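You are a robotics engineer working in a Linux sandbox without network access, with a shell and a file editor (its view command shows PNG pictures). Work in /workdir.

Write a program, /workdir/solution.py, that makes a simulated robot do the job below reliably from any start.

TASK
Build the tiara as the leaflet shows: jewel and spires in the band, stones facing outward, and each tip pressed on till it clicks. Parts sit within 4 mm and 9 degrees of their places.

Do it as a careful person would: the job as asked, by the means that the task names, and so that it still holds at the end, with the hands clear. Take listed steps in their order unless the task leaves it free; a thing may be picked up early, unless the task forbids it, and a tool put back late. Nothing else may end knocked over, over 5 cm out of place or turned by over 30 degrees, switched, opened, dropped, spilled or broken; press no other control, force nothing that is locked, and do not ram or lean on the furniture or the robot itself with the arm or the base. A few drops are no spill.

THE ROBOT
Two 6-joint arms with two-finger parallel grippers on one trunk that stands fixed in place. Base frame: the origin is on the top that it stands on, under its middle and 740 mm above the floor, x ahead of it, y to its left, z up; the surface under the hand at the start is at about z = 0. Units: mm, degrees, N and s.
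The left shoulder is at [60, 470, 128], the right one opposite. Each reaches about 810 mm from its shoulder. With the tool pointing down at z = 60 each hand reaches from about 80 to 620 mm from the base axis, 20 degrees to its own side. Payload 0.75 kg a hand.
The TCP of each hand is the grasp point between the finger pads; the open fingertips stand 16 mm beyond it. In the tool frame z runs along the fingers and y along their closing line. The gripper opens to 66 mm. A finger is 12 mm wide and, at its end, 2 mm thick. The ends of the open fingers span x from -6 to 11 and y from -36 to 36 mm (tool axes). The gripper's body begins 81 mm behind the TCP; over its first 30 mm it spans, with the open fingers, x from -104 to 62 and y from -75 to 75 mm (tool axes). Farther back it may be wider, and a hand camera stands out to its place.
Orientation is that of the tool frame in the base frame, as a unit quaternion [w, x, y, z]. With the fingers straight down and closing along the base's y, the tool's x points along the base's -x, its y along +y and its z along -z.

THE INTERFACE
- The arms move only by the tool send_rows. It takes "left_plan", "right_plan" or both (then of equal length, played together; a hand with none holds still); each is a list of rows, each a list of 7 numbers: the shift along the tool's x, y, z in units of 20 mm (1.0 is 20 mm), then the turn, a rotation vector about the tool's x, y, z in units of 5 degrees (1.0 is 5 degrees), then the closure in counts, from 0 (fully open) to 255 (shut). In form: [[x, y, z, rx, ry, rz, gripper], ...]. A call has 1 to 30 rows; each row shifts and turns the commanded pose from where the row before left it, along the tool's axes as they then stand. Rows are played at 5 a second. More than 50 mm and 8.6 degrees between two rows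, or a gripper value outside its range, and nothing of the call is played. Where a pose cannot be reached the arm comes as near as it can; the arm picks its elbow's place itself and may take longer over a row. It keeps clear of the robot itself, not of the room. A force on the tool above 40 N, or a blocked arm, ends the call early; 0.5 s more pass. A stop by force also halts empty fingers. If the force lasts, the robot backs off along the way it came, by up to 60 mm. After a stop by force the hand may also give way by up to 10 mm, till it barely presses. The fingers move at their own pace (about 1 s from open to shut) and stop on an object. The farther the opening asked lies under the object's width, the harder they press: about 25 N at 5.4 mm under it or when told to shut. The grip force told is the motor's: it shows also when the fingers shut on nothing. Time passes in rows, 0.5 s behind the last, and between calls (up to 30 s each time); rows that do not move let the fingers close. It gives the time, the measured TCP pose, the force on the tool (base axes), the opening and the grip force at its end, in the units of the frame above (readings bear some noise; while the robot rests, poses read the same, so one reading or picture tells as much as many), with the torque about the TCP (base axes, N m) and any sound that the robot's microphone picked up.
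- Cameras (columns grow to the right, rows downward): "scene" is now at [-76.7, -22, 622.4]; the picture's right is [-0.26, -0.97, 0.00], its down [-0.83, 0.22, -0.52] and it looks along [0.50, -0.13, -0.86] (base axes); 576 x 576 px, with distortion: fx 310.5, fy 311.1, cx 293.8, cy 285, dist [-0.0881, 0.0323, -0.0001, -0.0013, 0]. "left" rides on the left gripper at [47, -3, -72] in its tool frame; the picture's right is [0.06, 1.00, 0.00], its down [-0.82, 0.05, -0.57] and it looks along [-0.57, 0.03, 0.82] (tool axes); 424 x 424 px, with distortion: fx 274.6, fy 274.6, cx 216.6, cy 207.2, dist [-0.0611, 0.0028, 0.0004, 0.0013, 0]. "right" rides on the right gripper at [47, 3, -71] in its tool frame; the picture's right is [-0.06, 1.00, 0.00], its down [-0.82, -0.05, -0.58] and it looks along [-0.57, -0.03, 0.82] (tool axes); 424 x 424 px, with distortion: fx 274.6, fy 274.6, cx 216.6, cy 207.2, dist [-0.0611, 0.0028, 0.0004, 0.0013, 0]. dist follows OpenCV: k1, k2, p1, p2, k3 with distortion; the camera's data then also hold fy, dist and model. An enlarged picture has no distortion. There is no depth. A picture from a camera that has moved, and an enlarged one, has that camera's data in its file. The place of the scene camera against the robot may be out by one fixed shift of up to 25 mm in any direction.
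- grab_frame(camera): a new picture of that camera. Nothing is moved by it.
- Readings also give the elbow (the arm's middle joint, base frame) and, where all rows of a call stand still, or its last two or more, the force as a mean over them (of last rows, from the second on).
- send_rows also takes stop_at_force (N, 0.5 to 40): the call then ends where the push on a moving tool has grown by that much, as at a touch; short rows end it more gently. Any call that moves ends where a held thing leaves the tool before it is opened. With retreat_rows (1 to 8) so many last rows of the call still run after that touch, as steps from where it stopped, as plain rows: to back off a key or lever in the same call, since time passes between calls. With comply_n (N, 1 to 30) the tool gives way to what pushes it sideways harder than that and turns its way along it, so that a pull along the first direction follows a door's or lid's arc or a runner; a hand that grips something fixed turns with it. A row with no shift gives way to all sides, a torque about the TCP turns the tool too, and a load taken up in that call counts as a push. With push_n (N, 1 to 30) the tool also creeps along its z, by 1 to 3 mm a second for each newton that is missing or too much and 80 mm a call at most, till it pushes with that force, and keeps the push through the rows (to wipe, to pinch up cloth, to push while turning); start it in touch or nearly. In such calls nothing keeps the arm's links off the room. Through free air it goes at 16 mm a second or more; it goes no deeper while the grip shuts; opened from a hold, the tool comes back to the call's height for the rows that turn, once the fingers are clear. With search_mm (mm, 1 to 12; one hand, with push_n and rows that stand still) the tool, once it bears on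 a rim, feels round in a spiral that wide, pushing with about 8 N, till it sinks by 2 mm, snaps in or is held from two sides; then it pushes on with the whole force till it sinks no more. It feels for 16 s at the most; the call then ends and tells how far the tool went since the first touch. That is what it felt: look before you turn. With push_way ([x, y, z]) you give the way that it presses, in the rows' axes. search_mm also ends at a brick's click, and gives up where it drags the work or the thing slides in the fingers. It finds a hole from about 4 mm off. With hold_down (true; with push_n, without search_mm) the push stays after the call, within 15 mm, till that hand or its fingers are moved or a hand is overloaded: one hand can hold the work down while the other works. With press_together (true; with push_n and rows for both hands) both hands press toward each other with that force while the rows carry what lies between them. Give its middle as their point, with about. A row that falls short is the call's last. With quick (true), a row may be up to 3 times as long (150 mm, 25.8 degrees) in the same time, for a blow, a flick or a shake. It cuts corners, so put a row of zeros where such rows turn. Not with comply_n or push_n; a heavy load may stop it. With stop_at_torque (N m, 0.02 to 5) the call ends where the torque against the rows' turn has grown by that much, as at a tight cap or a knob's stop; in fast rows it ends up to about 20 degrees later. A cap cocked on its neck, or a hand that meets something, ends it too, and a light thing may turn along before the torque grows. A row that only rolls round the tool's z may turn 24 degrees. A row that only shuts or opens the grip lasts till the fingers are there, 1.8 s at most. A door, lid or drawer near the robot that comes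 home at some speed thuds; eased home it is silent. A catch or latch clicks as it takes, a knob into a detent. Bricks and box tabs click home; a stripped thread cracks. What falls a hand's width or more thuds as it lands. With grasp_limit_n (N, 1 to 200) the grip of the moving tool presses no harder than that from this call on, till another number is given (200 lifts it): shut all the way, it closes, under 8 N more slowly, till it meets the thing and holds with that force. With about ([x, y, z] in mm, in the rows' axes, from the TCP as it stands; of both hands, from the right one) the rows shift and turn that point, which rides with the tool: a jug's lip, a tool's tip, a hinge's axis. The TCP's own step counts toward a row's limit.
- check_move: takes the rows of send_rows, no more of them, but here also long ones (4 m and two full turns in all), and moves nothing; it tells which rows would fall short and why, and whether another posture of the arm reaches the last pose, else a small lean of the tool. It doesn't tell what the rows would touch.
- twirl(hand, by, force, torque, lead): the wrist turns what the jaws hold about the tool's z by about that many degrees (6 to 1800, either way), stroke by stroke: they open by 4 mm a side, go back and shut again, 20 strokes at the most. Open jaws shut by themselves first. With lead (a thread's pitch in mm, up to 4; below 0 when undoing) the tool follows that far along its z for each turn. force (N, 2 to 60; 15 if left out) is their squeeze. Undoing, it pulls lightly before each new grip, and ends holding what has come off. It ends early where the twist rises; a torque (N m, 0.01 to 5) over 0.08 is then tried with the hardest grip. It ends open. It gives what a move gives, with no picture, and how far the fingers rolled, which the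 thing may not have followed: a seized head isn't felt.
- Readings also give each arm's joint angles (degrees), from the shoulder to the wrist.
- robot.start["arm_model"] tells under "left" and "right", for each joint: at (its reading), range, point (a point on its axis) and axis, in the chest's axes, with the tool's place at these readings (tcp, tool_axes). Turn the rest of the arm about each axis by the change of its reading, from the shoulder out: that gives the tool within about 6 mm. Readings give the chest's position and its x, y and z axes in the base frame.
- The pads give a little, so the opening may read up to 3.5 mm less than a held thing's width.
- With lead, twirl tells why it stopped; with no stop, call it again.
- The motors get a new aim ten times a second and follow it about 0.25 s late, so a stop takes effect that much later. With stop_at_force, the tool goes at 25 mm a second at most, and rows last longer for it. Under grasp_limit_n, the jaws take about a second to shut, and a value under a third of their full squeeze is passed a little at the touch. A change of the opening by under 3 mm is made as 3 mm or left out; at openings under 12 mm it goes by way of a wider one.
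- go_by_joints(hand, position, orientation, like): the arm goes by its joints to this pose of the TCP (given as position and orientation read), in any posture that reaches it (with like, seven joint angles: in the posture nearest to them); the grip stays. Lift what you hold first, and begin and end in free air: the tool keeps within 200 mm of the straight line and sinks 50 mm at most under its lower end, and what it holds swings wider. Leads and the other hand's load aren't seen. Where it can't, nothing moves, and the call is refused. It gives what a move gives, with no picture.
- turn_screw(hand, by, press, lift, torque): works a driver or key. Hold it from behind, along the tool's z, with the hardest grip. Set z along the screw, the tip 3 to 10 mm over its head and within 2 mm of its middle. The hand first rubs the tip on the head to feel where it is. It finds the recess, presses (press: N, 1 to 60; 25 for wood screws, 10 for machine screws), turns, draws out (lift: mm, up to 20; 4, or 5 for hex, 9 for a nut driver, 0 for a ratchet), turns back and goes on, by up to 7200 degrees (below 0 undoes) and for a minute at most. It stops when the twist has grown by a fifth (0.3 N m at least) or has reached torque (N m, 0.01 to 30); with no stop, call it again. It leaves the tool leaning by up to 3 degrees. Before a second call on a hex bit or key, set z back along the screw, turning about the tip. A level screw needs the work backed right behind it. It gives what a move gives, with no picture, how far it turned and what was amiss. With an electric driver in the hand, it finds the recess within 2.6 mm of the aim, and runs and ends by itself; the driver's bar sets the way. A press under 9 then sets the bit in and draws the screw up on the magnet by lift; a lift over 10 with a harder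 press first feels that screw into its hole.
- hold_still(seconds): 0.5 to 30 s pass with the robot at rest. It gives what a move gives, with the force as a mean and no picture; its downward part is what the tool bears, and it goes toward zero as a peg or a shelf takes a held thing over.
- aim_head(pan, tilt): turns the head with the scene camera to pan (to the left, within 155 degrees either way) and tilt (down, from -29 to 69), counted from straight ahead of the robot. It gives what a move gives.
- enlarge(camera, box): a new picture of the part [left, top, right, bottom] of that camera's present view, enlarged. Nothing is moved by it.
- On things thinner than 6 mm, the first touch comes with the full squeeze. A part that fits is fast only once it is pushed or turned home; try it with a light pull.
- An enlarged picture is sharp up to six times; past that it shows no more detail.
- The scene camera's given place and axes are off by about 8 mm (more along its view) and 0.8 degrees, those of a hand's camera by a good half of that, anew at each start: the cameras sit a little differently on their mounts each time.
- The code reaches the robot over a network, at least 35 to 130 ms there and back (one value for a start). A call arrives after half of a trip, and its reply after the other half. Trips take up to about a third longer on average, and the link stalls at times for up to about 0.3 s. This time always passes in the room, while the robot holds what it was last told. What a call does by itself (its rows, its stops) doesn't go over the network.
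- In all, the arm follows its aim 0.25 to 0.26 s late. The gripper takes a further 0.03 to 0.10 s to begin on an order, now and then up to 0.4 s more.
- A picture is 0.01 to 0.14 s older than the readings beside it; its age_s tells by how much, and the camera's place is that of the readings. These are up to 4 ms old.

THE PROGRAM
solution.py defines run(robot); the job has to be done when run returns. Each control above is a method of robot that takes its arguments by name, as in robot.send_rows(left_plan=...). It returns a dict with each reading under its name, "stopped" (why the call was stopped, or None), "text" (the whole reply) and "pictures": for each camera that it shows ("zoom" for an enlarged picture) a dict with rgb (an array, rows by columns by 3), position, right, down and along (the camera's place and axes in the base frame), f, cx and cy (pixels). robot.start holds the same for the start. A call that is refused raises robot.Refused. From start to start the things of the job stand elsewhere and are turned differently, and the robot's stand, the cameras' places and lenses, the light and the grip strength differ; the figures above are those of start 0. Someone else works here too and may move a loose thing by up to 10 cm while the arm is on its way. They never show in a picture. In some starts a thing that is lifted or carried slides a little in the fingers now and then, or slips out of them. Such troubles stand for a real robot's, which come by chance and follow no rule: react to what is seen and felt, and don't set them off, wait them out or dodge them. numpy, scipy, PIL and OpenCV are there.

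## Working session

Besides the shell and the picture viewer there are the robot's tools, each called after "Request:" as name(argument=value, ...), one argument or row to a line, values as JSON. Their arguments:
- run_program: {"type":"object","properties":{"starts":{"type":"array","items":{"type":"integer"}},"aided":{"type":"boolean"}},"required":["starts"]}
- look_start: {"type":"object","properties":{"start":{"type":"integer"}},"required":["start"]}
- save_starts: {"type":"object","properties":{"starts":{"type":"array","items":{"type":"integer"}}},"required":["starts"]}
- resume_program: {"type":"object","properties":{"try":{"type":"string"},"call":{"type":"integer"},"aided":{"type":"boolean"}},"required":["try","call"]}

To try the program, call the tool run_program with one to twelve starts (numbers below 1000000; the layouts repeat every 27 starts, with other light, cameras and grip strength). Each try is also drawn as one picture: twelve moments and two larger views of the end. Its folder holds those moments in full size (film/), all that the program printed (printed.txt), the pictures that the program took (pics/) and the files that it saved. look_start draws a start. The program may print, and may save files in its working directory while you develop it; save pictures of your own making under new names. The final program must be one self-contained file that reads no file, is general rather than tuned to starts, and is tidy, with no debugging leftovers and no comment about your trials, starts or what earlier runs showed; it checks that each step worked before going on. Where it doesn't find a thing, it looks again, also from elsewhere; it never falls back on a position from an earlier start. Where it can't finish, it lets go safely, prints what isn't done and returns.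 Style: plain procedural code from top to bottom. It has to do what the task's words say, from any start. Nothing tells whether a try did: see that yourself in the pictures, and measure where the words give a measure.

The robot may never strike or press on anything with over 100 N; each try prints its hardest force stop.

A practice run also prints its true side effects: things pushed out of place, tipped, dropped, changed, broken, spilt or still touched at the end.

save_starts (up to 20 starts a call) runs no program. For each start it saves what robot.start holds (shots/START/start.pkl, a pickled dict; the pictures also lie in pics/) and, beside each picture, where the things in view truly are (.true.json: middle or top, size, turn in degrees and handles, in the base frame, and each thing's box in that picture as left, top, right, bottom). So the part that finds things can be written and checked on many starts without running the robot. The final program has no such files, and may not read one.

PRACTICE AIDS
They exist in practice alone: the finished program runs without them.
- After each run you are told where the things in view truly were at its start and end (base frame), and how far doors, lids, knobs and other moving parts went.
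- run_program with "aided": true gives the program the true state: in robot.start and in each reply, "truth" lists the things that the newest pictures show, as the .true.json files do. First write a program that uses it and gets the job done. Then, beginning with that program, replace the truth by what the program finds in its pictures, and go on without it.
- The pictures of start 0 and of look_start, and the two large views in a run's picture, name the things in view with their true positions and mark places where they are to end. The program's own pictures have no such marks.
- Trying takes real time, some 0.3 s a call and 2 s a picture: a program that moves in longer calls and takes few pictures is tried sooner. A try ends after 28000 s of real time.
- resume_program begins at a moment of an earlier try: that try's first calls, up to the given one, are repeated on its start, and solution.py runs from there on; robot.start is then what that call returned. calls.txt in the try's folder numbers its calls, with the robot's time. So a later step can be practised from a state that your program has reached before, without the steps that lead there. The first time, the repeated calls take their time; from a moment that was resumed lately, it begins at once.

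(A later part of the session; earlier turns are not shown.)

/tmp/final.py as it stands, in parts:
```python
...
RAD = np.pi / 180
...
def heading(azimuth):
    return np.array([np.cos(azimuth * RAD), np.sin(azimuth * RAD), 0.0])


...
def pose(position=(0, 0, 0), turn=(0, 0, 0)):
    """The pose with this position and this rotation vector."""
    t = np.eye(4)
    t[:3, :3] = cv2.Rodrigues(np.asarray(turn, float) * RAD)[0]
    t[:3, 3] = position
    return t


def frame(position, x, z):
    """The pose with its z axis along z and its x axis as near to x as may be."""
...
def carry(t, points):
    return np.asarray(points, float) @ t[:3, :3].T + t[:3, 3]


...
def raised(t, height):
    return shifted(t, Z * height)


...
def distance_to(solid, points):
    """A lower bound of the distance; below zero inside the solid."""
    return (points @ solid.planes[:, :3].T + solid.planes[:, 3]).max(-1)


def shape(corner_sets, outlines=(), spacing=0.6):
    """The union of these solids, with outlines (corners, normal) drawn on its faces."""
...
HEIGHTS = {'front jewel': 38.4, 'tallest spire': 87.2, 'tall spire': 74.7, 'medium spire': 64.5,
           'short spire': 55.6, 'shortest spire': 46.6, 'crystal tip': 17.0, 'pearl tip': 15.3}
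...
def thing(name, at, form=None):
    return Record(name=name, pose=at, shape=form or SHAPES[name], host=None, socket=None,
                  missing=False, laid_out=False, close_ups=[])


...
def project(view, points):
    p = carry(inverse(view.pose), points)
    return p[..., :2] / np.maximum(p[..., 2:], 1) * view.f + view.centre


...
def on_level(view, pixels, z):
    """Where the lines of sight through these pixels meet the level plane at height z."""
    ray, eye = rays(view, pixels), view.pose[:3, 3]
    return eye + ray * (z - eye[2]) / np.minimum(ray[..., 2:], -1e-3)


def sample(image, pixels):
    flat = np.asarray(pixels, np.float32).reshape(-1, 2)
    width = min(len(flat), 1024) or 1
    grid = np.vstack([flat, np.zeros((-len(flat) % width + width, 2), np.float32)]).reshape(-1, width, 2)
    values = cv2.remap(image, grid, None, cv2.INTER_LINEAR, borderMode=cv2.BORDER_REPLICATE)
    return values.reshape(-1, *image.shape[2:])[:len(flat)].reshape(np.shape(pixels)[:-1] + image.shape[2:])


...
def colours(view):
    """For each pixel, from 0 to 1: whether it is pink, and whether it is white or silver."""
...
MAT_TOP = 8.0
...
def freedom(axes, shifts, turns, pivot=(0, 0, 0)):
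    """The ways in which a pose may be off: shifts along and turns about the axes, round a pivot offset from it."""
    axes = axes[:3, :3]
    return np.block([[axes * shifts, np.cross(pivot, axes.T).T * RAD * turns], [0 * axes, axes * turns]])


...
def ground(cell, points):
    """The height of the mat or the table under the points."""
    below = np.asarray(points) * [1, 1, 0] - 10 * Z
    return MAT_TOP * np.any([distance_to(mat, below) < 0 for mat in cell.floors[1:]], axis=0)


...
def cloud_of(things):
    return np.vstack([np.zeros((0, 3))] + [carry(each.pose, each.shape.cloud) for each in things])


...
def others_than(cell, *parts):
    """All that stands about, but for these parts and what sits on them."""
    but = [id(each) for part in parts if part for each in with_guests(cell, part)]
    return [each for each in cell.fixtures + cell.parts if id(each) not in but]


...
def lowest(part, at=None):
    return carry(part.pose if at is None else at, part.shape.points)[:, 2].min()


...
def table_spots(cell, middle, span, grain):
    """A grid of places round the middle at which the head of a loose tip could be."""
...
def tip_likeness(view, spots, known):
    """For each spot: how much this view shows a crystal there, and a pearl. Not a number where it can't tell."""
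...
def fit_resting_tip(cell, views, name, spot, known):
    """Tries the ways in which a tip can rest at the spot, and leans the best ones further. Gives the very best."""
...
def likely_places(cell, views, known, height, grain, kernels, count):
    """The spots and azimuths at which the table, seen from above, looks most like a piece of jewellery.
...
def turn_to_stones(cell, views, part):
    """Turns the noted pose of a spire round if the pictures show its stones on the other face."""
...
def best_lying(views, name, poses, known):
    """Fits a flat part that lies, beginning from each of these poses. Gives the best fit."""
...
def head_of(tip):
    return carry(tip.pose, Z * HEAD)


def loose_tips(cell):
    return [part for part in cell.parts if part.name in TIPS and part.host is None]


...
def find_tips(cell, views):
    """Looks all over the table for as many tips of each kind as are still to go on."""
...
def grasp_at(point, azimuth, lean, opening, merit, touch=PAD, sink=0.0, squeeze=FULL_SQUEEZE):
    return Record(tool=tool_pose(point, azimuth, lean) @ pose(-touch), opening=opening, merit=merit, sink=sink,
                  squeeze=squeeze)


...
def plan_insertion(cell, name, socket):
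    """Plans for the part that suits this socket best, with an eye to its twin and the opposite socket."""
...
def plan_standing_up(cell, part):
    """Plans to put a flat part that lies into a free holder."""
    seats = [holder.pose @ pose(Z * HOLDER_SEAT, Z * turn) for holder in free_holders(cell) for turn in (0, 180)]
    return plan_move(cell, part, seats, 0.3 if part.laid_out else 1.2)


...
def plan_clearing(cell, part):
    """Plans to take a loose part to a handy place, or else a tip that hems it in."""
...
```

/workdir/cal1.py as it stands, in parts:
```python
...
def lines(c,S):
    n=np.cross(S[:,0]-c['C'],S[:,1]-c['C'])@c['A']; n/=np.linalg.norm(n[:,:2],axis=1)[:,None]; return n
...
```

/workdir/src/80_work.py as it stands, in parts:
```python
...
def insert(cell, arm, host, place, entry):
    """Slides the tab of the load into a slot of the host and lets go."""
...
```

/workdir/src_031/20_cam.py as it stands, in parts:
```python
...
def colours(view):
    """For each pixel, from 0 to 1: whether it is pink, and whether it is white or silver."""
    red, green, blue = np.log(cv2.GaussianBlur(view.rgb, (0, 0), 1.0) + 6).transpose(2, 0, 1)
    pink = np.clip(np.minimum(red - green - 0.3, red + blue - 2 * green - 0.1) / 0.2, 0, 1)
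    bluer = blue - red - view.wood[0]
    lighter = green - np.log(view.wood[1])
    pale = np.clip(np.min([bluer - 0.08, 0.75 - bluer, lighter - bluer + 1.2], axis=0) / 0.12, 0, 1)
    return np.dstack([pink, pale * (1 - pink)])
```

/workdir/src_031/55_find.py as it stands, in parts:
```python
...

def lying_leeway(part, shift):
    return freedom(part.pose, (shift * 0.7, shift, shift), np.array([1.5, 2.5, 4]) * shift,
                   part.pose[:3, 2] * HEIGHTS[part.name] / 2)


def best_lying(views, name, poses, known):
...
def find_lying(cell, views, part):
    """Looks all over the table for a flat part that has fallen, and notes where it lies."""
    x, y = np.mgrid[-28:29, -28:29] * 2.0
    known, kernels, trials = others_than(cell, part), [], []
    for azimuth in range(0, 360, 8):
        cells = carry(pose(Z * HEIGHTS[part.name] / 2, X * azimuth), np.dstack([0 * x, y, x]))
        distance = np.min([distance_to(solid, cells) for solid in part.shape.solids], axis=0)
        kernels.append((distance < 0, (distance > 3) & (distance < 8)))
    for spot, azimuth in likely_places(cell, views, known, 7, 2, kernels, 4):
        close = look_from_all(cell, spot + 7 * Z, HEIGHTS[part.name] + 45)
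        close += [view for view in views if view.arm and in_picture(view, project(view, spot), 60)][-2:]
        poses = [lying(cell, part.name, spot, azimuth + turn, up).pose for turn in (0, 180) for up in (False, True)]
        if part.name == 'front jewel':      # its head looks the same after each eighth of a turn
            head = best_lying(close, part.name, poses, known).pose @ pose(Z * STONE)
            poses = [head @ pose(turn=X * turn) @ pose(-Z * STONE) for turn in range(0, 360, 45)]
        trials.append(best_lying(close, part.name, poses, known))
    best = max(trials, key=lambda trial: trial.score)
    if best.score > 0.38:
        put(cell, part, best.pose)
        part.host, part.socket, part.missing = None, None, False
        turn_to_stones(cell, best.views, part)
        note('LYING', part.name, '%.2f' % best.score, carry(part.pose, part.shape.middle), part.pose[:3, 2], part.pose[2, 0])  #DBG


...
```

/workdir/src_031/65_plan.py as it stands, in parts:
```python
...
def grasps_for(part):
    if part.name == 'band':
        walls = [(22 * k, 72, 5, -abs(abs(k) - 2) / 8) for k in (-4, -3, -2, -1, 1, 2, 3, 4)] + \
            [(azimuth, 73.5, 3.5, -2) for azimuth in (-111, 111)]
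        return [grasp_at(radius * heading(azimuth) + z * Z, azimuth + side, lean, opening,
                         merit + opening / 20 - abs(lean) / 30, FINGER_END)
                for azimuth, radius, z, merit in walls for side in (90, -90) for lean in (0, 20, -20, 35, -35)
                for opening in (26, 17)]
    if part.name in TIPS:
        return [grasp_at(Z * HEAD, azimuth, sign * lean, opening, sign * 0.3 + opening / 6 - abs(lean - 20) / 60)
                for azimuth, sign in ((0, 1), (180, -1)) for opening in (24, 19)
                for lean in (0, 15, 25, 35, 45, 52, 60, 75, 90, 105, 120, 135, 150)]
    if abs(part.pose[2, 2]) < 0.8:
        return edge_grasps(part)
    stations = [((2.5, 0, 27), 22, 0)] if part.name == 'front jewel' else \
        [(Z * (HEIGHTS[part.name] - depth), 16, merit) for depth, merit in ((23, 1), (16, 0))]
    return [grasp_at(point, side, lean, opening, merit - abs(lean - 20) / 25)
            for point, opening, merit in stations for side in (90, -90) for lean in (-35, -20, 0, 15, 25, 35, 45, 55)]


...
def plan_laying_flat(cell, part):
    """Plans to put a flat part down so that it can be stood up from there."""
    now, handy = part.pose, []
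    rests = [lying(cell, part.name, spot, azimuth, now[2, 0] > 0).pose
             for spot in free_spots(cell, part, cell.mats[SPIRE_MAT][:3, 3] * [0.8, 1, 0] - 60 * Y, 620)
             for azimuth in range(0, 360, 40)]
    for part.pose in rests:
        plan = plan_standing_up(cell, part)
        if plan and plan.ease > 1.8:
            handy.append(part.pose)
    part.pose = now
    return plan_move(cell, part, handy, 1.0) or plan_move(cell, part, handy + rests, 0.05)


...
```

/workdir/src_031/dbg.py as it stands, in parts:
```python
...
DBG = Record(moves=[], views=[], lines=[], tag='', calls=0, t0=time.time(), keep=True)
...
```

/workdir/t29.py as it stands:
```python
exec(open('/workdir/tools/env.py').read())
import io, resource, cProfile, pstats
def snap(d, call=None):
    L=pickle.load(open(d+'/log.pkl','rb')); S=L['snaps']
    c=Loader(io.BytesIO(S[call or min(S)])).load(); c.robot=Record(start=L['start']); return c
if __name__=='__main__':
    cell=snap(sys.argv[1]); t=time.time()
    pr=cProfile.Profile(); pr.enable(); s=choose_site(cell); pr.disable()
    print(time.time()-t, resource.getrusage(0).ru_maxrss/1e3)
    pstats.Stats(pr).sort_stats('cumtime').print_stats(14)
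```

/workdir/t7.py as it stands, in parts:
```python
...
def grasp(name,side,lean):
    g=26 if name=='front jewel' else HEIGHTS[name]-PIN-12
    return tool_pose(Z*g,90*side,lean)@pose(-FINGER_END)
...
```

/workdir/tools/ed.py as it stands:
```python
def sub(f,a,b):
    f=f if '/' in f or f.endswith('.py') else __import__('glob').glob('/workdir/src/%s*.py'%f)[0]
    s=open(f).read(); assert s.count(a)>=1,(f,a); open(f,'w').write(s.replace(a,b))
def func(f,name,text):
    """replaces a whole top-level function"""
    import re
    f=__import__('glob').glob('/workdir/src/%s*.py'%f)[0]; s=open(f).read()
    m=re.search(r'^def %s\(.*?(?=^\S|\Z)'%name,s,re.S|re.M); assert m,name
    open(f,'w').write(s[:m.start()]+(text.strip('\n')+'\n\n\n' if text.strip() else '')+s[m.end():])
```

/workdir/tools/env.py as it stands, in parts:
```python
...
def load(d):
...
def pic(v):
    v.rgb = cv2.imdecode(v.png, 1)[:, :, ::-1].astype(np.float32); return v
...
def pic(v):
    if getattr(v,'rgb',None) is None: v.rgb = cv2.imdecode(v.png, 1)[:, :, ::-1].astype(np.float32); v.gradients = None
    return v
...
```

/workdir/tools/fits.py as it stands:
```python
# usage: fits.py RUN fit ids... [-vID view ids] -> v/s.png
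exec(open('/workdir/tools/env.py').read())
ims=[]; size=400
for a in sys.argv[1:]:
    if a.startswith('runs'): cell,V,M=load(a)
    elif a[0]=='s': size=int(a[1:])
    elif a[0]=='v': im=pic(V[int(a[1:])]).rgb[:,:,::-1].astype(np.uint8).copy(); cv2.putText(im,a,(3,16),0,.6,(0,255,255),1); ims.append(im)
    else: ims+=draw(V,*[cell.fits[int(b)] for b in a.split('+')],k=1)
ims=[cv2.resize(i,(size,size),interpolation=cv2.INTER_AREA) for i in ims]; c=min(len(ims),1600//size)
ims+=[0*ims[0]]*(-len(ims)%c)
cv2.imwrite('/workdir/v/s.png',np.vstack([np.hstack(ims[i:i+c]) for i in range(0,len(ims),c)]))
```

View /workdir/v/s.png

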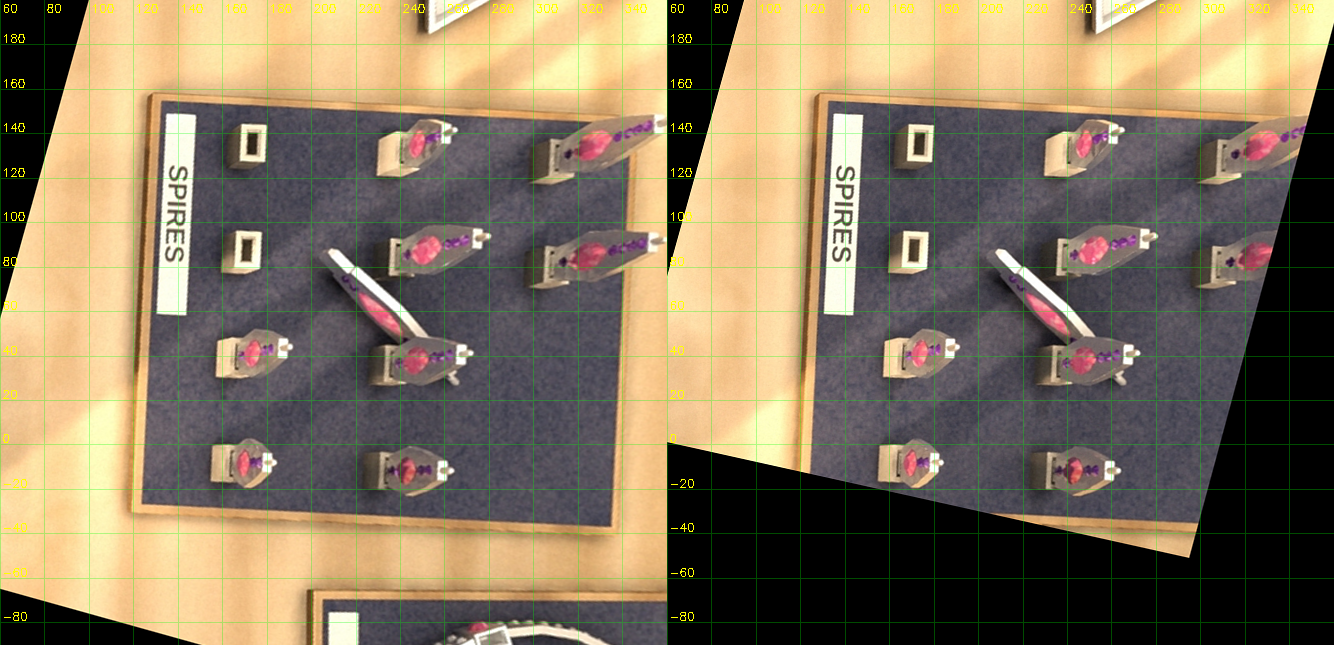

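```bash
cd /workdir; export OMP_NUM_THREADS=1; cat > e5.py <<'EOF'
import sys; sys.path.insert(0,'tools')
from ed import *
func('55','lying','''
def lying(cell, name, spot, azimuth, roll):
    """A flat part that lies with its middle over the spot and its top toward the azimuth; at no roll, stones down."""
    part = thing(name, pose(spot, Z * azimuth) @ pose(turn=Y * 90) @ pose(-Z * HEIGHTS[name] / 2, Z * roll))
    support = min(2.5 * ground(cell, cloud_of([part])).mean(), MAT_TOP)
    part.pose = raised(part.pose, support - lowest(part))
    return part
''')
func('55','lying_leeway','''
def lying_leeway(part, shift):
    return freedom(frame(0 * Z, Z, part.pose[:3, 2]), (shift * 0.7, shift, shift), np.array([1.5, 2.5, 4]) * shift,
                   part.pose[:3, 2] * HEIGHTS[part.name] / 2)
''')
sub('55',"        poses = [lying(cell, part.name, spot, azimuth + turn, up).pose for turn in (0, 180) for up in (False, True)]\n",
"        poses = [lying(cell, part.name, spot, azimuth + turn, roll).pose\n                 for turn in (0, 180) for roll in (0, 90, 180, 270)]\n")
sub('55',"likely_places(cell, views, known, 7, 2, kernels, 4)","likely_places(cell, views, known, 7, 2, kernels, min(4 + cell.setbacks, 9))")
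sub('65',"    if abs(part.pose[2, 2]) < 0.8:\n","    if abs(part.pose[2, 0]) > 0.5:\n")
sub('65','''    return [grasp_at(point, side, lean, opening, merit - abs(lean - 20) / 25)
            for point, opening, merit in stations for side in (90, -90) for lean in (-35, -20, 0, 15, 25, 35, 45, 55)]''',
'''    leans = (-35, -20, 0, 15, 25, 35, 45, 55) if part.host else (-90, -55, -45, 0, 20, 35, 45, 52, 60, 75, 90, 110)
    return [grasp_at(point, side, lean, opening, merit - abs(lean - 20) / 25)
            for point, opening, merit in stations for side in (90, -90) for lean in leans]''')
sub('65',"    rests = [lying(cell, part.name, spot, azimuth, now[2, 0] > 0).pose\n","    roll = 90 * round(np.arctan2(now[2, 1], -now[2, 0]) / RAD / 90)\n    rests = [lying(cell, part.name, spot, azimuth, roll).pose\n")
EOF
python e5.py; cat > t42.py <<'EOF'
exec(open('/workdir/t29.py').read().split("if __name__")[0])
c,V,M=load('runs/031_start102')
v=pic(V[110])
for p in ((104,-16,0),(110,-5,0),(80,20,0),(138,130,8),(212,82,18),(170,128,20),(90,100,0)):
    print(p,sample(v.rgb,project(v,np.array(p,float))).round(),sample(colours(v),project(v,np.array(p,float))))
print(v.wood)
s=snap('runs/031_start102',400); part=[p for p in s.parts if p.name=='tallest spire'][0]; known=others_than(s,part)
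for ids in ([110,116],[780,781,782],[784,785,786]):
    views=[pic(V[i]) for i in ids]
    k=known if ids[0]<400 else s.fixtures
    print(ids,[[ '%.2f'%best_lying(views,part.name,[lying(s,part.name,np.array([230,56,0.]),136+turn,roll).pose],k).score for roll in (0,90,180,270)] for turn in (0,180)])
    b=best_lying(views,part.name,[lying(s,part.name,np.array([230,56,0.]),136+turn,roll).pose for roll in (0,90,180,270) for turn in (0,180)],k)
    print(carry(b.pose,b.shape.middle),b.pose[2,:3],b.pose[:3,0])
    part.pose=b.pose; part.missing=False; part.host=None; turn_to_stones(s,views,part); print(part.pose[:3,0])
    for pl in (plan_insertion(s,part.name,0),plan_standing_up(s,part),plan_clearing(s,part)):
        print(pl and (pl.arm.name,round(pl.ease,1),[int(np.arccos(-(t @ pl.grasp.tool)[2, 2]) / RAD) for t in (pl.start, pl.goal)]))
EOF
python t42.py
```

```text
(104, -16, 0) [254. 252. 188.] [0. 1.]
(110, -5, 0) [254. 253. 189.] [0. 1.]
(80, 20, 0) [246. 202. 146.] [0. 0.]
(138, 130, 8) [254. 254. 236.] [0. 1.]
(212, 82, 18) [65. 61. 60.] [0.   0.35]
(170, 128, 20) [156. 135. 111.] [0. 1.]
(90, 100, 0) [245. 198. 142.] [0. 0.]
(np.float64(-0.5535612790267165), np.float64(194.66666666666666))
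[110, 116] [['0.45', '0.58', '0.45', '0.58'], ['0.42', '0.65', '0.43', '0.65']]
[228.54  56.66  19.79] [ 0.01  1.   -0.07] [0.68 0.73 0.01]
[-0.68 -0.73 -0.01]
('right', np.float64(3.8), [49, 44])
None
('right', np.float64(3.9), [34, 30])
[780, 781, 782] [['0.21', '0.57', '0.21', '0.57'], ['0.38', '0.70', '0.38', '0.70']]
[226.56  54.01  18.66] [ 0.   -0.99 -0.11] [-0.66 -0.76  0.  ]
[-0.66 -0.76  0.  ]
('right', np.float64(2.3), [44, 51])
None
('right', np.float64(3.4), [36, 30])
[784, 785, 786] [['0.16', '0.56', '0.23', '0.56'], ['0.25', '0.68', '0.25', '0.68']]
[226.72  54.41  18.48] [-0.    0.99 -0.11] [ 0.66  0.75 -0.  ]
[-0.66 -0.75  0.  ]
('right', np.float64(2.3), [44, 51])
None
('right', np.float64(3.9), [36, 30])
```

```bash
cd /workdir; export OMP_NUM_THREADS=1; cat > e6.py <<'EOF'
import sys; sys.path.insert(0,'tools')
from ed import *
sub('20',"    bluer = blue - red - view.wood[0]\n","    overexposed = red > np.log(255)\n    bluer = blue - np.where(overexposed, np.maximum(red, green + 0.2), red) - view.wood[0]\n")
EOF
python e6.py; cat > t43.py <<'EOF'
exec(open('/workdir/t29.py').read().split("if __name__")[0])
for d in sorted(g for a in sys.argv[1:] for g in glob.glob(a)):
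    c,V,M=load(d); L=pickle.load(open(d+'/log.pkl','rb')); call=min(L['snaps']); s=snap(d); s.backdrop=getattr(s,'backdrop',[]); del L
    st=[v for v in V if v.tag=='stock' and v.call<=call]
    patch=[v for v in st if not v.arm and abs(v.f/np.linalg.norm(v.pose[:3,3]-on_level(v,np.array([288,288]),5))*230/576-1)<0.5]
    ids=[v.index for v in st if not v.arm][3:18]
    views=[pic(V[i]) for i in ids]
    for v in views: v.screens=v.screens+s.backdrop
    old=[(t.name,head_of(t)) for t in loose_tips(s)]
    DBG.lines.clear(); s.setbacks=0; find_tips(s,views)
    new=[(t.name,head_of(t)) for t in loose_tips(s)]
    miss=[(n[0],p[:2].round()) for n,p in old if not any(m==n and np.linalg.norm(p-q)<5 for m,q in new)]
    extra=[(n[0],p[:2].round()) for n,p in new if not any(m==n and np.linalg.norm(p-q)<5 for m,q in old)]
    P=sorted(float(l.split()[4]) for l in DBG.lines if ' tip 0' in l[:22] and 'pearl' in l)
    print(d[5:],len(old),len(new),miss,extra,P[::-1][:6],flush=True)
EOF
python t43.py 'runs/031*'
cat > t44.py <<'EOF'
exec(open('/workdir/t29.py').read().split("if __name__")[0])
c,V,M=load('runs/031_start102'); s=snap('runs/031_start102',400); part=[p for p in s.parts if p.name=='tallest spire'][0]; known=others_than(s,part)
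x, y = np.mgrid[-28:29, -28:29] * 2.0; kernels=[]
for azimuth in range(0, 360, 8):
    cells = carry(pose(Z * HEIGHTS[part.name] / 2, X * azimuth), np.dstack([0 * x, y, x]))
    distance = np.min([distance_to(solid, cells) for solid in part.shape.solids], axis=0)
    kernels.append((distance < 0, (distance > 3) & (distance < 8)))
ids=[v.index for v in V[106:167] if not v.arm and v.tag=='stock'][3:18]; print(ids)
for I in (ids, ids+[v.index for v in V[179:200] if v.arm]):
    DBG.lines.clear(); likely_places(s,[pic(V[i]) for i in I],known,7,2,kernels,9); print([l[8:] for l in DBG.lines])
EOF
python t44.py
```

```text
031_start102 9 9 [] [] [1.28, 1.03, 0.78, 0.77, 0.26, 0.25]
031_start110 9 9 [] [] [1.21, 0.91, 0.74, 0.72, 0.3, 0.29]
031_start60 9 9 [] [] [1.15, 1.08, 1.07, 0.85, 0.27, 0.22]
031_start61 9 9 [] [] [1.08, 0.79, 0.65, 0.48, 0.27, 0.25]
031_start63 9 9 [] [] [0.89, 0.67, 0.58, 0.48, 0.29, 0.26]
031_start65 9 9 [] [] [1.07, 0.82, 0.76, 0.67]
031_start66 9 9 [] [] [0.87, 0.75, 0.72, 0.66, 0.28]
031_start68 9 9 [] [] [1.2, 1.02, 0.83, 0.81, 0.25]
031_start94 9 9 [] [] [0.92, 0.9, 0.55, 0.52, 0.23, 0.22]
031_start98 9 9 [] [] [0.98, 0.88, 0.6, 0.56, 0.27, 0.23]
[113, 114, 115, 116, 117, 118, 119, 120, 121, 122, 123, 124, 125, 126, 127]
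['ikely 0.42 [238  58   0] 312.0', 'ikely 0.39 [224  72   0] 136.0', 'ikely 0.33 [248  44   0] 312.0', 'ikely 0.31 [216  86   0] 128.0', 'ikely 0.27 [ 592 -396    0] 176.0', 'ikely 0.26 [ 576 -394    0] 168.0', 'ikely 0.24 [ 518 -188    0] 88.0', 'ikely 0.23 [ 518 -172    0] 88.0', 'ikely 0.22 [ 518 -156    0] 88.0']
['ikely 0.36 [ 22 206   0] 96.0', 'ikely 0.32 [ 24 222   0] 256.0', 'ikely 0.31 [ 22 190   0] 272.0', 'ikely 0.30 [232  62   0] 136.0', 'ikely 0.29 [134   2   0] 96.0', 'ikely 0.29 [ 26 238   0] 72.0', 'ikely 0.28 [ 126 -604    0] 16.0', 'ikely 0.27 [ 592 -396    0] 176.0', 'ikely 0.27 [ 442 -608    0] 168.0']
```

```bash
cd /workdir; export OMP_NUM_THREADS=1; f=runs/031_start94/notes.txt; n=$(grep -n "did not click" $f | head -1 | cut -d: -f1); sed -n "$((n-26)),\$p" $f | grep "TROUBLE\|STOP\|LACK\|PLAN\|PULL\|again\|PERCH\|press \|SITS\|lean \|upright\|TEXT" | cut -c1-150 | head -70
```

```text
[898 v363] press 5.2 0 [0.4  0.52 4.68] F [0.  1.2 3.6] w 12.9
[899 v363] press 3.5 0 [ 0.92 -0.07  4.09] F [4.  3.7 0.1] w 12.9
[900 v363] press 2.9 4 [1.01 0.85 3.93] F [ 0.6 -1.6  7.5] w 12.9
[901 v363] press 2.7 8 [0.98 1.1  3.96] F [ 1.3 -0.1  8.3] w 12.9
[902 v363] press 2.7 12 [0.89 0.83 3.81] F [ 2.  -0.4  9.7] w 12.9
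[903 v363] press 2.6 16 [0.53 0.4  3.26] F [ 4.   2.4 11.9] w 12.5
[904 v363] press 2.1 20 [0.17 0.02 2.83] F [ 3.7  2.8 14. ] w 12.5
[905 v363] press 1.6 24 [ 0.2  -0.03  2.6 ] F [ 0.5  2.4 15.3] w 12.5
[906 v363] press 1.4 28 [-0.43 -0.58  2.43] F [-1.9 -0.4 17.3] w 12.5
[907 v363] press 1.2 32 [-0.25 -0.24  2.35] F [-0.8 -1.8 21.4] w 12.5
[908 v363] press 1.2 36 [-0.06 -0.49  1.67] F [ 1.8  0.8 23.2] w 12.5
[909 v363] press 0.5 40 [-0.55 -1.31  0.96] F [ 0.8  1.9 25.9] w 12.5
[910 v363] press -0.2 44 [-0.88 -3.86 -5.12] F [ 2.8  1.3 20.4] w 12.5
[914 v366] PULL 276.16613297815627 141.45775583229533 11.024865713872744
[915 v366] press 5.2 0 [0.07 0.28 4.16] F [4.1 6.1 0.7] w 12.5
[916 v366] press 3.0 0 [-0.46  0.58  1.1 ] F [-3.7 -1.8  2.1] w 12.5
[917 v366] press -0.1 4 [ 1.94  1.87 -0.11] F [1.2 2.7 8.8] w 12.5
[918 v366] press -1.3 8 [ 1.46  1.34 -0.36] F [2.2 2.2 9.9] w 12.5
[919 v366] press -1.6 12 [ 1.29  1.   -0.53] F [ 3.9  4.4 10.7] w 12.5
[920 v366] press -1.7 16 [ 0.7   0.33 -0.49] F [ 3.7  3.6 14. ] w 12.5
[921 v366] press -1.7 20 [ 0.14 -1.24 -2.82] F [1.9 0.3 7.8] w 12.5
[921 v366] lean 0.4
[922 v366] upright err [ 0.6   1.25 -2.08 -0.02  0.05  0.  ] F [-4.7 -6.9 -0.6] w 12.5 32.6 q [  46.    4.  112.   12.   71. -122.]
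[924 v366] TROUBLE the pearl tip did not click
[989 v427] PLAN pearl tip right ease 5.0 opening 24 lean [15, 15] [ 178.24 -208.49   -0.18] [ 258.55 -215.99   80.76]
[996 v430] TROUBLE the pearl tip is not where it was
[1061 v491] LACK [] [0, 0]
[1150 v543] LACK [] [0, 0]
[1150 v543] PLAN pearl tip right ease 4.7 opening 24 lean [0, 0] [ 355.46 -495.39   -0.1 ] [ 258.44 -215.36   81.23]
[1156 v546] again 0.51 pearl tip [ 355.44 -496.34    8.  ] [ 355.44 -495.34    8.9 ]
[1178 v552] press 5.2 0 [0.05 0.26 6.74] F [-4.  -5.9  0.8] w 12.5
[1179 v552] press 5.2 0 [1.19 0.46 6.62] F [1.2 2.5 4.2] w 12.5
[1180 v552] press 5.2 4 [0.32 0.05 5.72] F [2.8 2.  4.4] w 12.5
[1181 v552] press 4.5 8 [-0.17  0.08  5.6 ] F [2.6 1.4 6. ] w 12.5
[1182 v552] press 4.4 12 [0.15 0.49 5.31] F [1.1 2.  7.6] w 12.5
[1183 v552] press 4.1 16 [-0.15 -0.29  4.94] F [-1.4  0.1  7.8] w 12.5
[1184 v552] press 3.7 20 [-0.44 -0.24  3.94] F [ 1.5  1.5 10.5] w 12.5
[1185 v552] press 2.7 24 [-0.74 -0.65  3.08] F [ 0.3 -0.3 11.2] w 12.5
[1186 v552] TEXT heard: snap
[1186 v552] press 1.9 28 [-1.1  -0.8   0.57] F [-0.8  0.9 13.8] w 12.5
[1186 v552] lean 0.1
[1187 v552] upright err [-0.03 -0.36  0.92 -0.19  0.08 -0.04] F [ 3.4  6.2 -2.1] w 12.5 33.4 q [  56.   -2.  118.   -4.   63. -102.]
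[1192 v555] SITS True [ 0.62 -0.01  0.57  0.22 -1.08  0.03]
[1192 v555] PLAN pearl tip right ease 5.0 opening 24 lean [15, 14] [ 178.23 -208.46   -0.23] [ 231.81 -168.11   81.74]
[1200 v558] TROUBLE the pearl tip is not where it was
[1262 v616] PLAN pearl tip right ease 5.0 opening 24 lean [15, 14] [ 178.17 -208.44   -0.18] [ 231.96 -168.4    81.56]
[1269 v619] TROUBLE the pearl tip is not where it was
[1334 v680] LACK [] [0, 0]
[1423 v732] LACK [] [0, 0]
[1423 v732] PLAN pearl tip right ease 4.3 opening 24 lean [0, 0] [ 178.38 -208.3    -0.4 ] [ 231.69 -168.03   81.75]
[1429 v735] TROUBLE the pearl tip is not where it was
[1493 v796] PLAN pearl tip right ease 5.0 opening 19 lean [3, 24] [ 468.78 -432.91   -0.44] [ 231.84 -168.35   81.52]
[1499 v799] again 0.58 pearl tip [ 467.49 -433.33    8.  ] [ 465.49 -432.33    7.91]
[1499 v799] PLAN pearl tip right ease 3.6 opening 24 lean [14, 15] [ 459.47 -436.97    7.24] [ 353.92 -378.15   15.  ]
[1505 v802] again 0.45 pearl tip [ 467.65 -433.22    8.  ] [ 467.65 -433.22    7.18]
[1519 v802] PLAN pearl tip right ease 3.8 opening 19 lean [45, 44] [ 353.92 -378.15   15.  ] [ 231.84 -168.35   81.52]
[1527 v805] again 0.49 pearl tip [ 357.42 -386.94   16.  ] [ 358.42 -385.94   15.  ]
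[1548 v811] press 5.2 0 [ 0.05 -0.41  6.49] F [-1.5 -5.7  3.9] w 12.5
[1549 v811] press 5.2 0 [0.19 0.41 6.23] F [-1.8 -7.8  1.6] w 12.5
[1550 v811] press 5.0 4 [-0.04  0.38  5.87] F [-0.3  2.4  5.9] w 12.5
[1551 v811] press 4.7 8 [-0.13  0.56  5.79] F [ 0.1 -0.1  7.5] w 12.5
[1552 v811] press 4.6 12 [-0.38  0.63  4.84] F [0.3 4.2 7.6] w 12.5
[1553 v811] press 3.6 16 [-0.37  0.52  4.07] F [ 1.7  3.4 11.5] w 12.5
[1554 v811] press 2.9 20 [-0.28  0.47  3.47] F [ 0.6  4.1 12.5] w 12.5
[1555 v811] TEXT heard: snap
[1555 v811] press 2.3 24 [-0.98  0.22  0.8 ] F [-0.1  4.3 12.4] w 12.5
[1555 v811] lean 0.8
[1556 v811] upright err [ 0.57 -0.68  0.81 -0.01 -0.16  0.02] F [ 0.3 -7.7  0.7] w 12.5 32.8 q [ 82.  19. 102. -35.  88. -41.]
[1561 v814] SITS True [-0.02 -0.37  0.76 -0.23  0.55  0.2 ]
[1561 v814] PLAN pearl tip right ease 4.7 opening 24 lean [0, 0] [ 216.31 -329.31    6.84] [ 353.92 -378.15   15.  ]
```

```bash
cd /workdir; export OMP_NUM_THREADS=1; sed -n "$(( $(grep -n 'did not click' runs/031_start94/notes.txt | head -1 | cut -d: -f1)-52 )),+27p" runs/031_start94/notes.txt | cut -c1-150 | grep -v home_in; python tools/fits.py runs/031_start94 s400 v360 v361 v362 v363 v364 v365 v366 v367 v368 v427 v428 v429
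```

```text
[863 v351] press 3.6 12 [-0.38  0.62  3.49] F [1.5 4.5 8.1] w 12.5
[864 v351] press 2.3 16 [-0.7   0.44  3.19] F [2.3 0.7 9.9] w 12.5
[865 v351] press 2.0 20 [-1.07  0.95  2.36] F [ 0.   2.6 12. ] w 12.5
[866 v351] TEXT heard: snap
[866 v351] press 1.2 24 [-0.62  0.02 -0.48] F [ 0.   0.7 12.2] w 12.5
[866 v351] lean 0.7
[867 v351] upright err [ 0.05  0.14  0.29 -0.26 -0.04  0.3 ] F [-1.3 -6.8  2.7] w 12.5 33.1 q [ 84.  31.  92. -50.  84. 132.]
[872 v354] fit 356 crystal tip views [351, 352, 353] n [156, 162, 0] score 0.38 moved [-0.11  0.04  0.56  0.2  -0.26 -0.02] slack 0.32
[872 v354] SITS True [-0.11  0.04  0.56  0.2  -0.26 -0.02]
[872 v354] PLAN pearl tip right ease 5.0 opening 24 lean [14, 15] [ 361.55 -446.21    7.86] [ 259.47 -215.37   81.41]
[880 v357] again 0.58 pearl tip [ 361.54 -447.21   16.  ] [ 361.54 -446.21   16.86]
[880 v357] rests 357 pearl tip [(0, 138, 166, 0.66), (0, 132, 132, 0.65), (92, 139, 77, 0.44), (90, 146, 65, 0.38), (80, 120, 63, 0.43)]
[884 v357] at grasp err [-0.07  0.71 -0.11  0.08  0.05 -0.  ] F [-0.4  1.   2.2] w 23.8 0.1 q [  -0.    9.  120.   10.   60. -139.]
[885 v357] shut err [ 0.16  0.35 -0.2   0.28 -0.08  0.09] F [1.3 1.  4.5] w 12.9 32.9 q [  -1.    9.  120.   11.   60. -140.]
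[892 v360] fit 358 tall spire views [357, 358, 359] n [325, 237, 271] score 0.55 moved [-0.24 -0.12 -0.03 -0.21 -0.03  0.3 ] slack 0.35
[892 v360] fit 359 pearl tip views [357, 358, 359] n [93, 92, 82] score 0.44 moved [ 0.06 -0.17 -0.2  -0.32  0.37  0.36] slack 0.02
[892 v360] fit 360 pearl tip views [357, 358, 359] n [96, 92, 82] score 0.44 moved [ 0.06 -0.19 -0.2  -0.4   0.38  2.07] slack 0.02
[892 v360] fit 361 pearl tip views [357, 358, 359] n [99, 91, 80] score 0.43 moved [ 0.05 -0.19  3.79 -0.35  0.39  1.19] slack 0.02
[892 v360] fit 362 pearl tip views [357, 358, 359] n [103, 101, 103] score 0.18 moved [-0.77  0.93  6.26  1.37  5.7   0.2 ] slack 0.00
[892 v360] line up 0 [-0.35  0.64 14.78] tilt 0.3
[897 v363] fit 363 tall spire views [360, 361, 362] n [325, 202, 239] score 0.56 moved [ 0.1   0.1  -0.11  0.16  0.08  0.38] slack 0.18
[897 v363] fit 364 pearl tip views [360, 361, 362] n [91, 91, 81] score 0.45 moved [ 0.12  0.06  0.07 -0.03 -0.02  0.07] slack 0.02
[897 v363] fit 365 pearl tip views [360, 361, 362] n [97, 91, 82] score 0.44 moved [ 0.12  0.06  0.08 -0.15  0.03  0.86] slack 0.02
[897 v363] fit 366 pearl tip views [360, 361, 362] n [97, 90, 81] score 0.44 moved [ 0.13  0.06  4.07 -0.14 -0.06  1.52] slack 0.02
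[897 v363] line up 1 [ 0.3  -0.04  9.94] tilt 0.3
[898 v363] press 5.2 0 [0.4  0.52 4.68] F [0.  1.2 3.6] w 12.9
```

View /workdir/v/s.png

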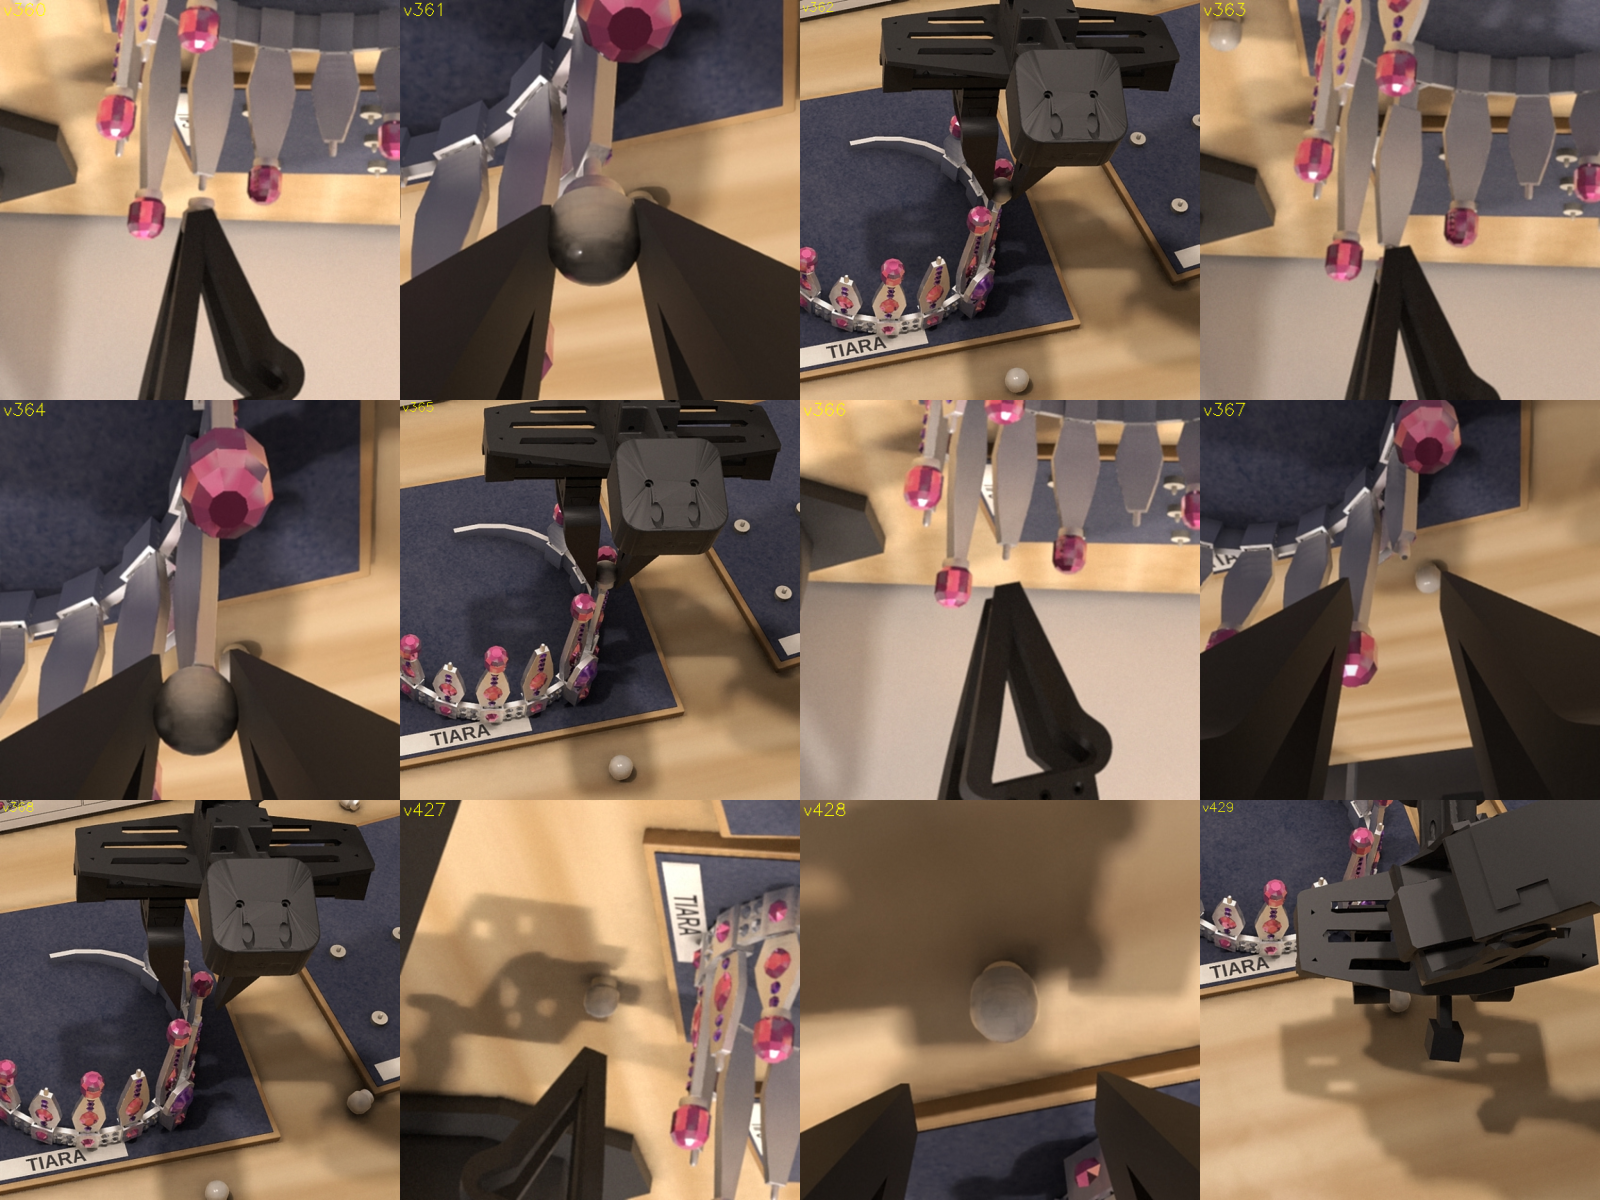

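```bash
cd /workdir; export OMP_NUM_THREADS=1; grep "TROUBLE\|PLAN\|again" runs/031_start94/notes.txt | tail -12 | cut -c1-150; cat > t45.py <<'EOF'
exec(open('/workdir/t29.py').read().split("if __name__")[0])
c,V,M=load('runs/031_start94')
rng=np.random.default_rng(0)
for call,ids in ((989,[427,428,429]),(1192,[555,556,557]),(1262,[616,617,618]),(1423,[732,733,734])):
    s=snap('runs/031_start94',call); tip=min(loose_tips(s),key=lambda t:np.linalg.norm(head_of(t)[:2]-(178,-208)))
    views=[pic(V[i]) for i in ids]; known=others_than(s,tip)
    print([np.nanmax(tip_likeness(v,table_spots(s,head_of(tip),8,1.0),known),0).round(2) for v in views])
    t=fit_resting_tip(s,views,tip.name,head_of(tip),known); print('%.2f %.0f'%(t.score,t.support),head_of(t),t.pose[2,2])
    print('  empty',['%.2f/%.0f'%((t:=fit_resting_tip(s,views,tip.name,head_of(tip)+22*heading(a),known)).score,t.support) for a in range(0,360,60)])
EOF
python t45.py
```

```text
[1499 v799] PLAN pearl tip right ease 3.6 opening 24 lean [14, 15] [ 459.47 -436.97    7.24] [ 353.92 -378.15   15.  ]
[1505 v802] again 0.45 pearl tip [ 467.65 -433.22    8.  ] [ 467.65 -433.22    7.18]
[1519 v802] PLAN pearl tip right ease 3.8 opening 19 lean [45, 44] [ 353.92 -378.15   15.  ] [ 231.84 -168.35   81.52]
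[1527 v805] again 0.49 pearl tip [ 357.42 -386.94   16.  ] [ 358.42 -385.94   15.  ]
[1561 v814] PLAN pearl tip right ease 4.7 opening 24 lean [0, 0] [ 216.31 -329.31    6.84] [ 353.92 -378.15   15.  ]
[1568 v817] again 0.67 pearl tip [ 212.85 -321.      8.  ] [ 212.85 -321.      6.78]
[1580 v817] PLAN pearl tip right ease 3.6 opening 24 lean [38, 51] [ 353.92 -378.15   15.  ] [ 310.77 -229.39   62.42]
[1587 v820] again 0.55 pearl tip [ 358.42 -386.94   16.  ] [ 358.42 -385.94   15.  ]
[1619 v829] PLAN pearl tip right ease 4.4 opening 24 lean [39, 15] [ 209.18 -154.71   11.37] [ 353.92 -378.15   15.  ]
[1627 v832] TROUBLE the pearl tip is not where it was
[1693 v893] PLAN pearl tip right ease 5.0 opening 24 lean [25, 25] [ 178.14 -208.41   -0.19] [ 244.63 -116.61   62.31]
[1700 v896] again 0.34 pearl tip [ 179.06 -208.4     8.  ] [ 178.06 -208.4     8.81]
[array([0.  , 0.25], dtype=float32), array([0.  , 0.54], dtype=float32), array([nan, nan], dtype=float32)]
0.49 66 [ 178.32 -208.14    9.86] 0.9999909086707396
  empty ['0.11/-33', '0.10/-45', '0.07/-59', '0.01/-65', '0.10/-54', '0.09/-35']
[array([0.  , 0.25], dtype=float32), array([0.  , 0.57], dtype=float32), array([nan, nan], dtype=float32)]
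0.43 51 [ 178.36 -208.33    9.82] 0.9999820172678852
  empty ['0.22/-23', '0.12/-38', '0.09/-50', '0.02/-64', '0.02/-56', '0.09/-34']
[array([0., 0.], dtype=float32), array([0.  , 0.53], dtype=float32), array([nan, nan], dtype=float32)]
0.49 68 [ 178.17 -208.08    9.92] 0.9999817198523102
  empty ['0.20/-28', '0.07/-52', '0.07/-60', '0.01/-69', '0.03/-56', '0.09/-37']
[array([0., 0.], dtype=float32), array([0.  , 0.68], dtype=float32), array([0.  , 0.19], dtype=float32)]
0.51 87 [ 178.08 -208.09    9.91] 0.9999953019994298
  empty ['0.09/-46', '0.08/-58', '0.03/-80', '0.01/-89', '0.12/-74', '0.03/-66']/workdir/t45.py:7: RuntimeWarning: All-NaN slice encountered
  print([np.nanmax(tip_likeness(v,table_spots(s,head_of(tip),8,1.0),known),0).round(2) for v in views])
```

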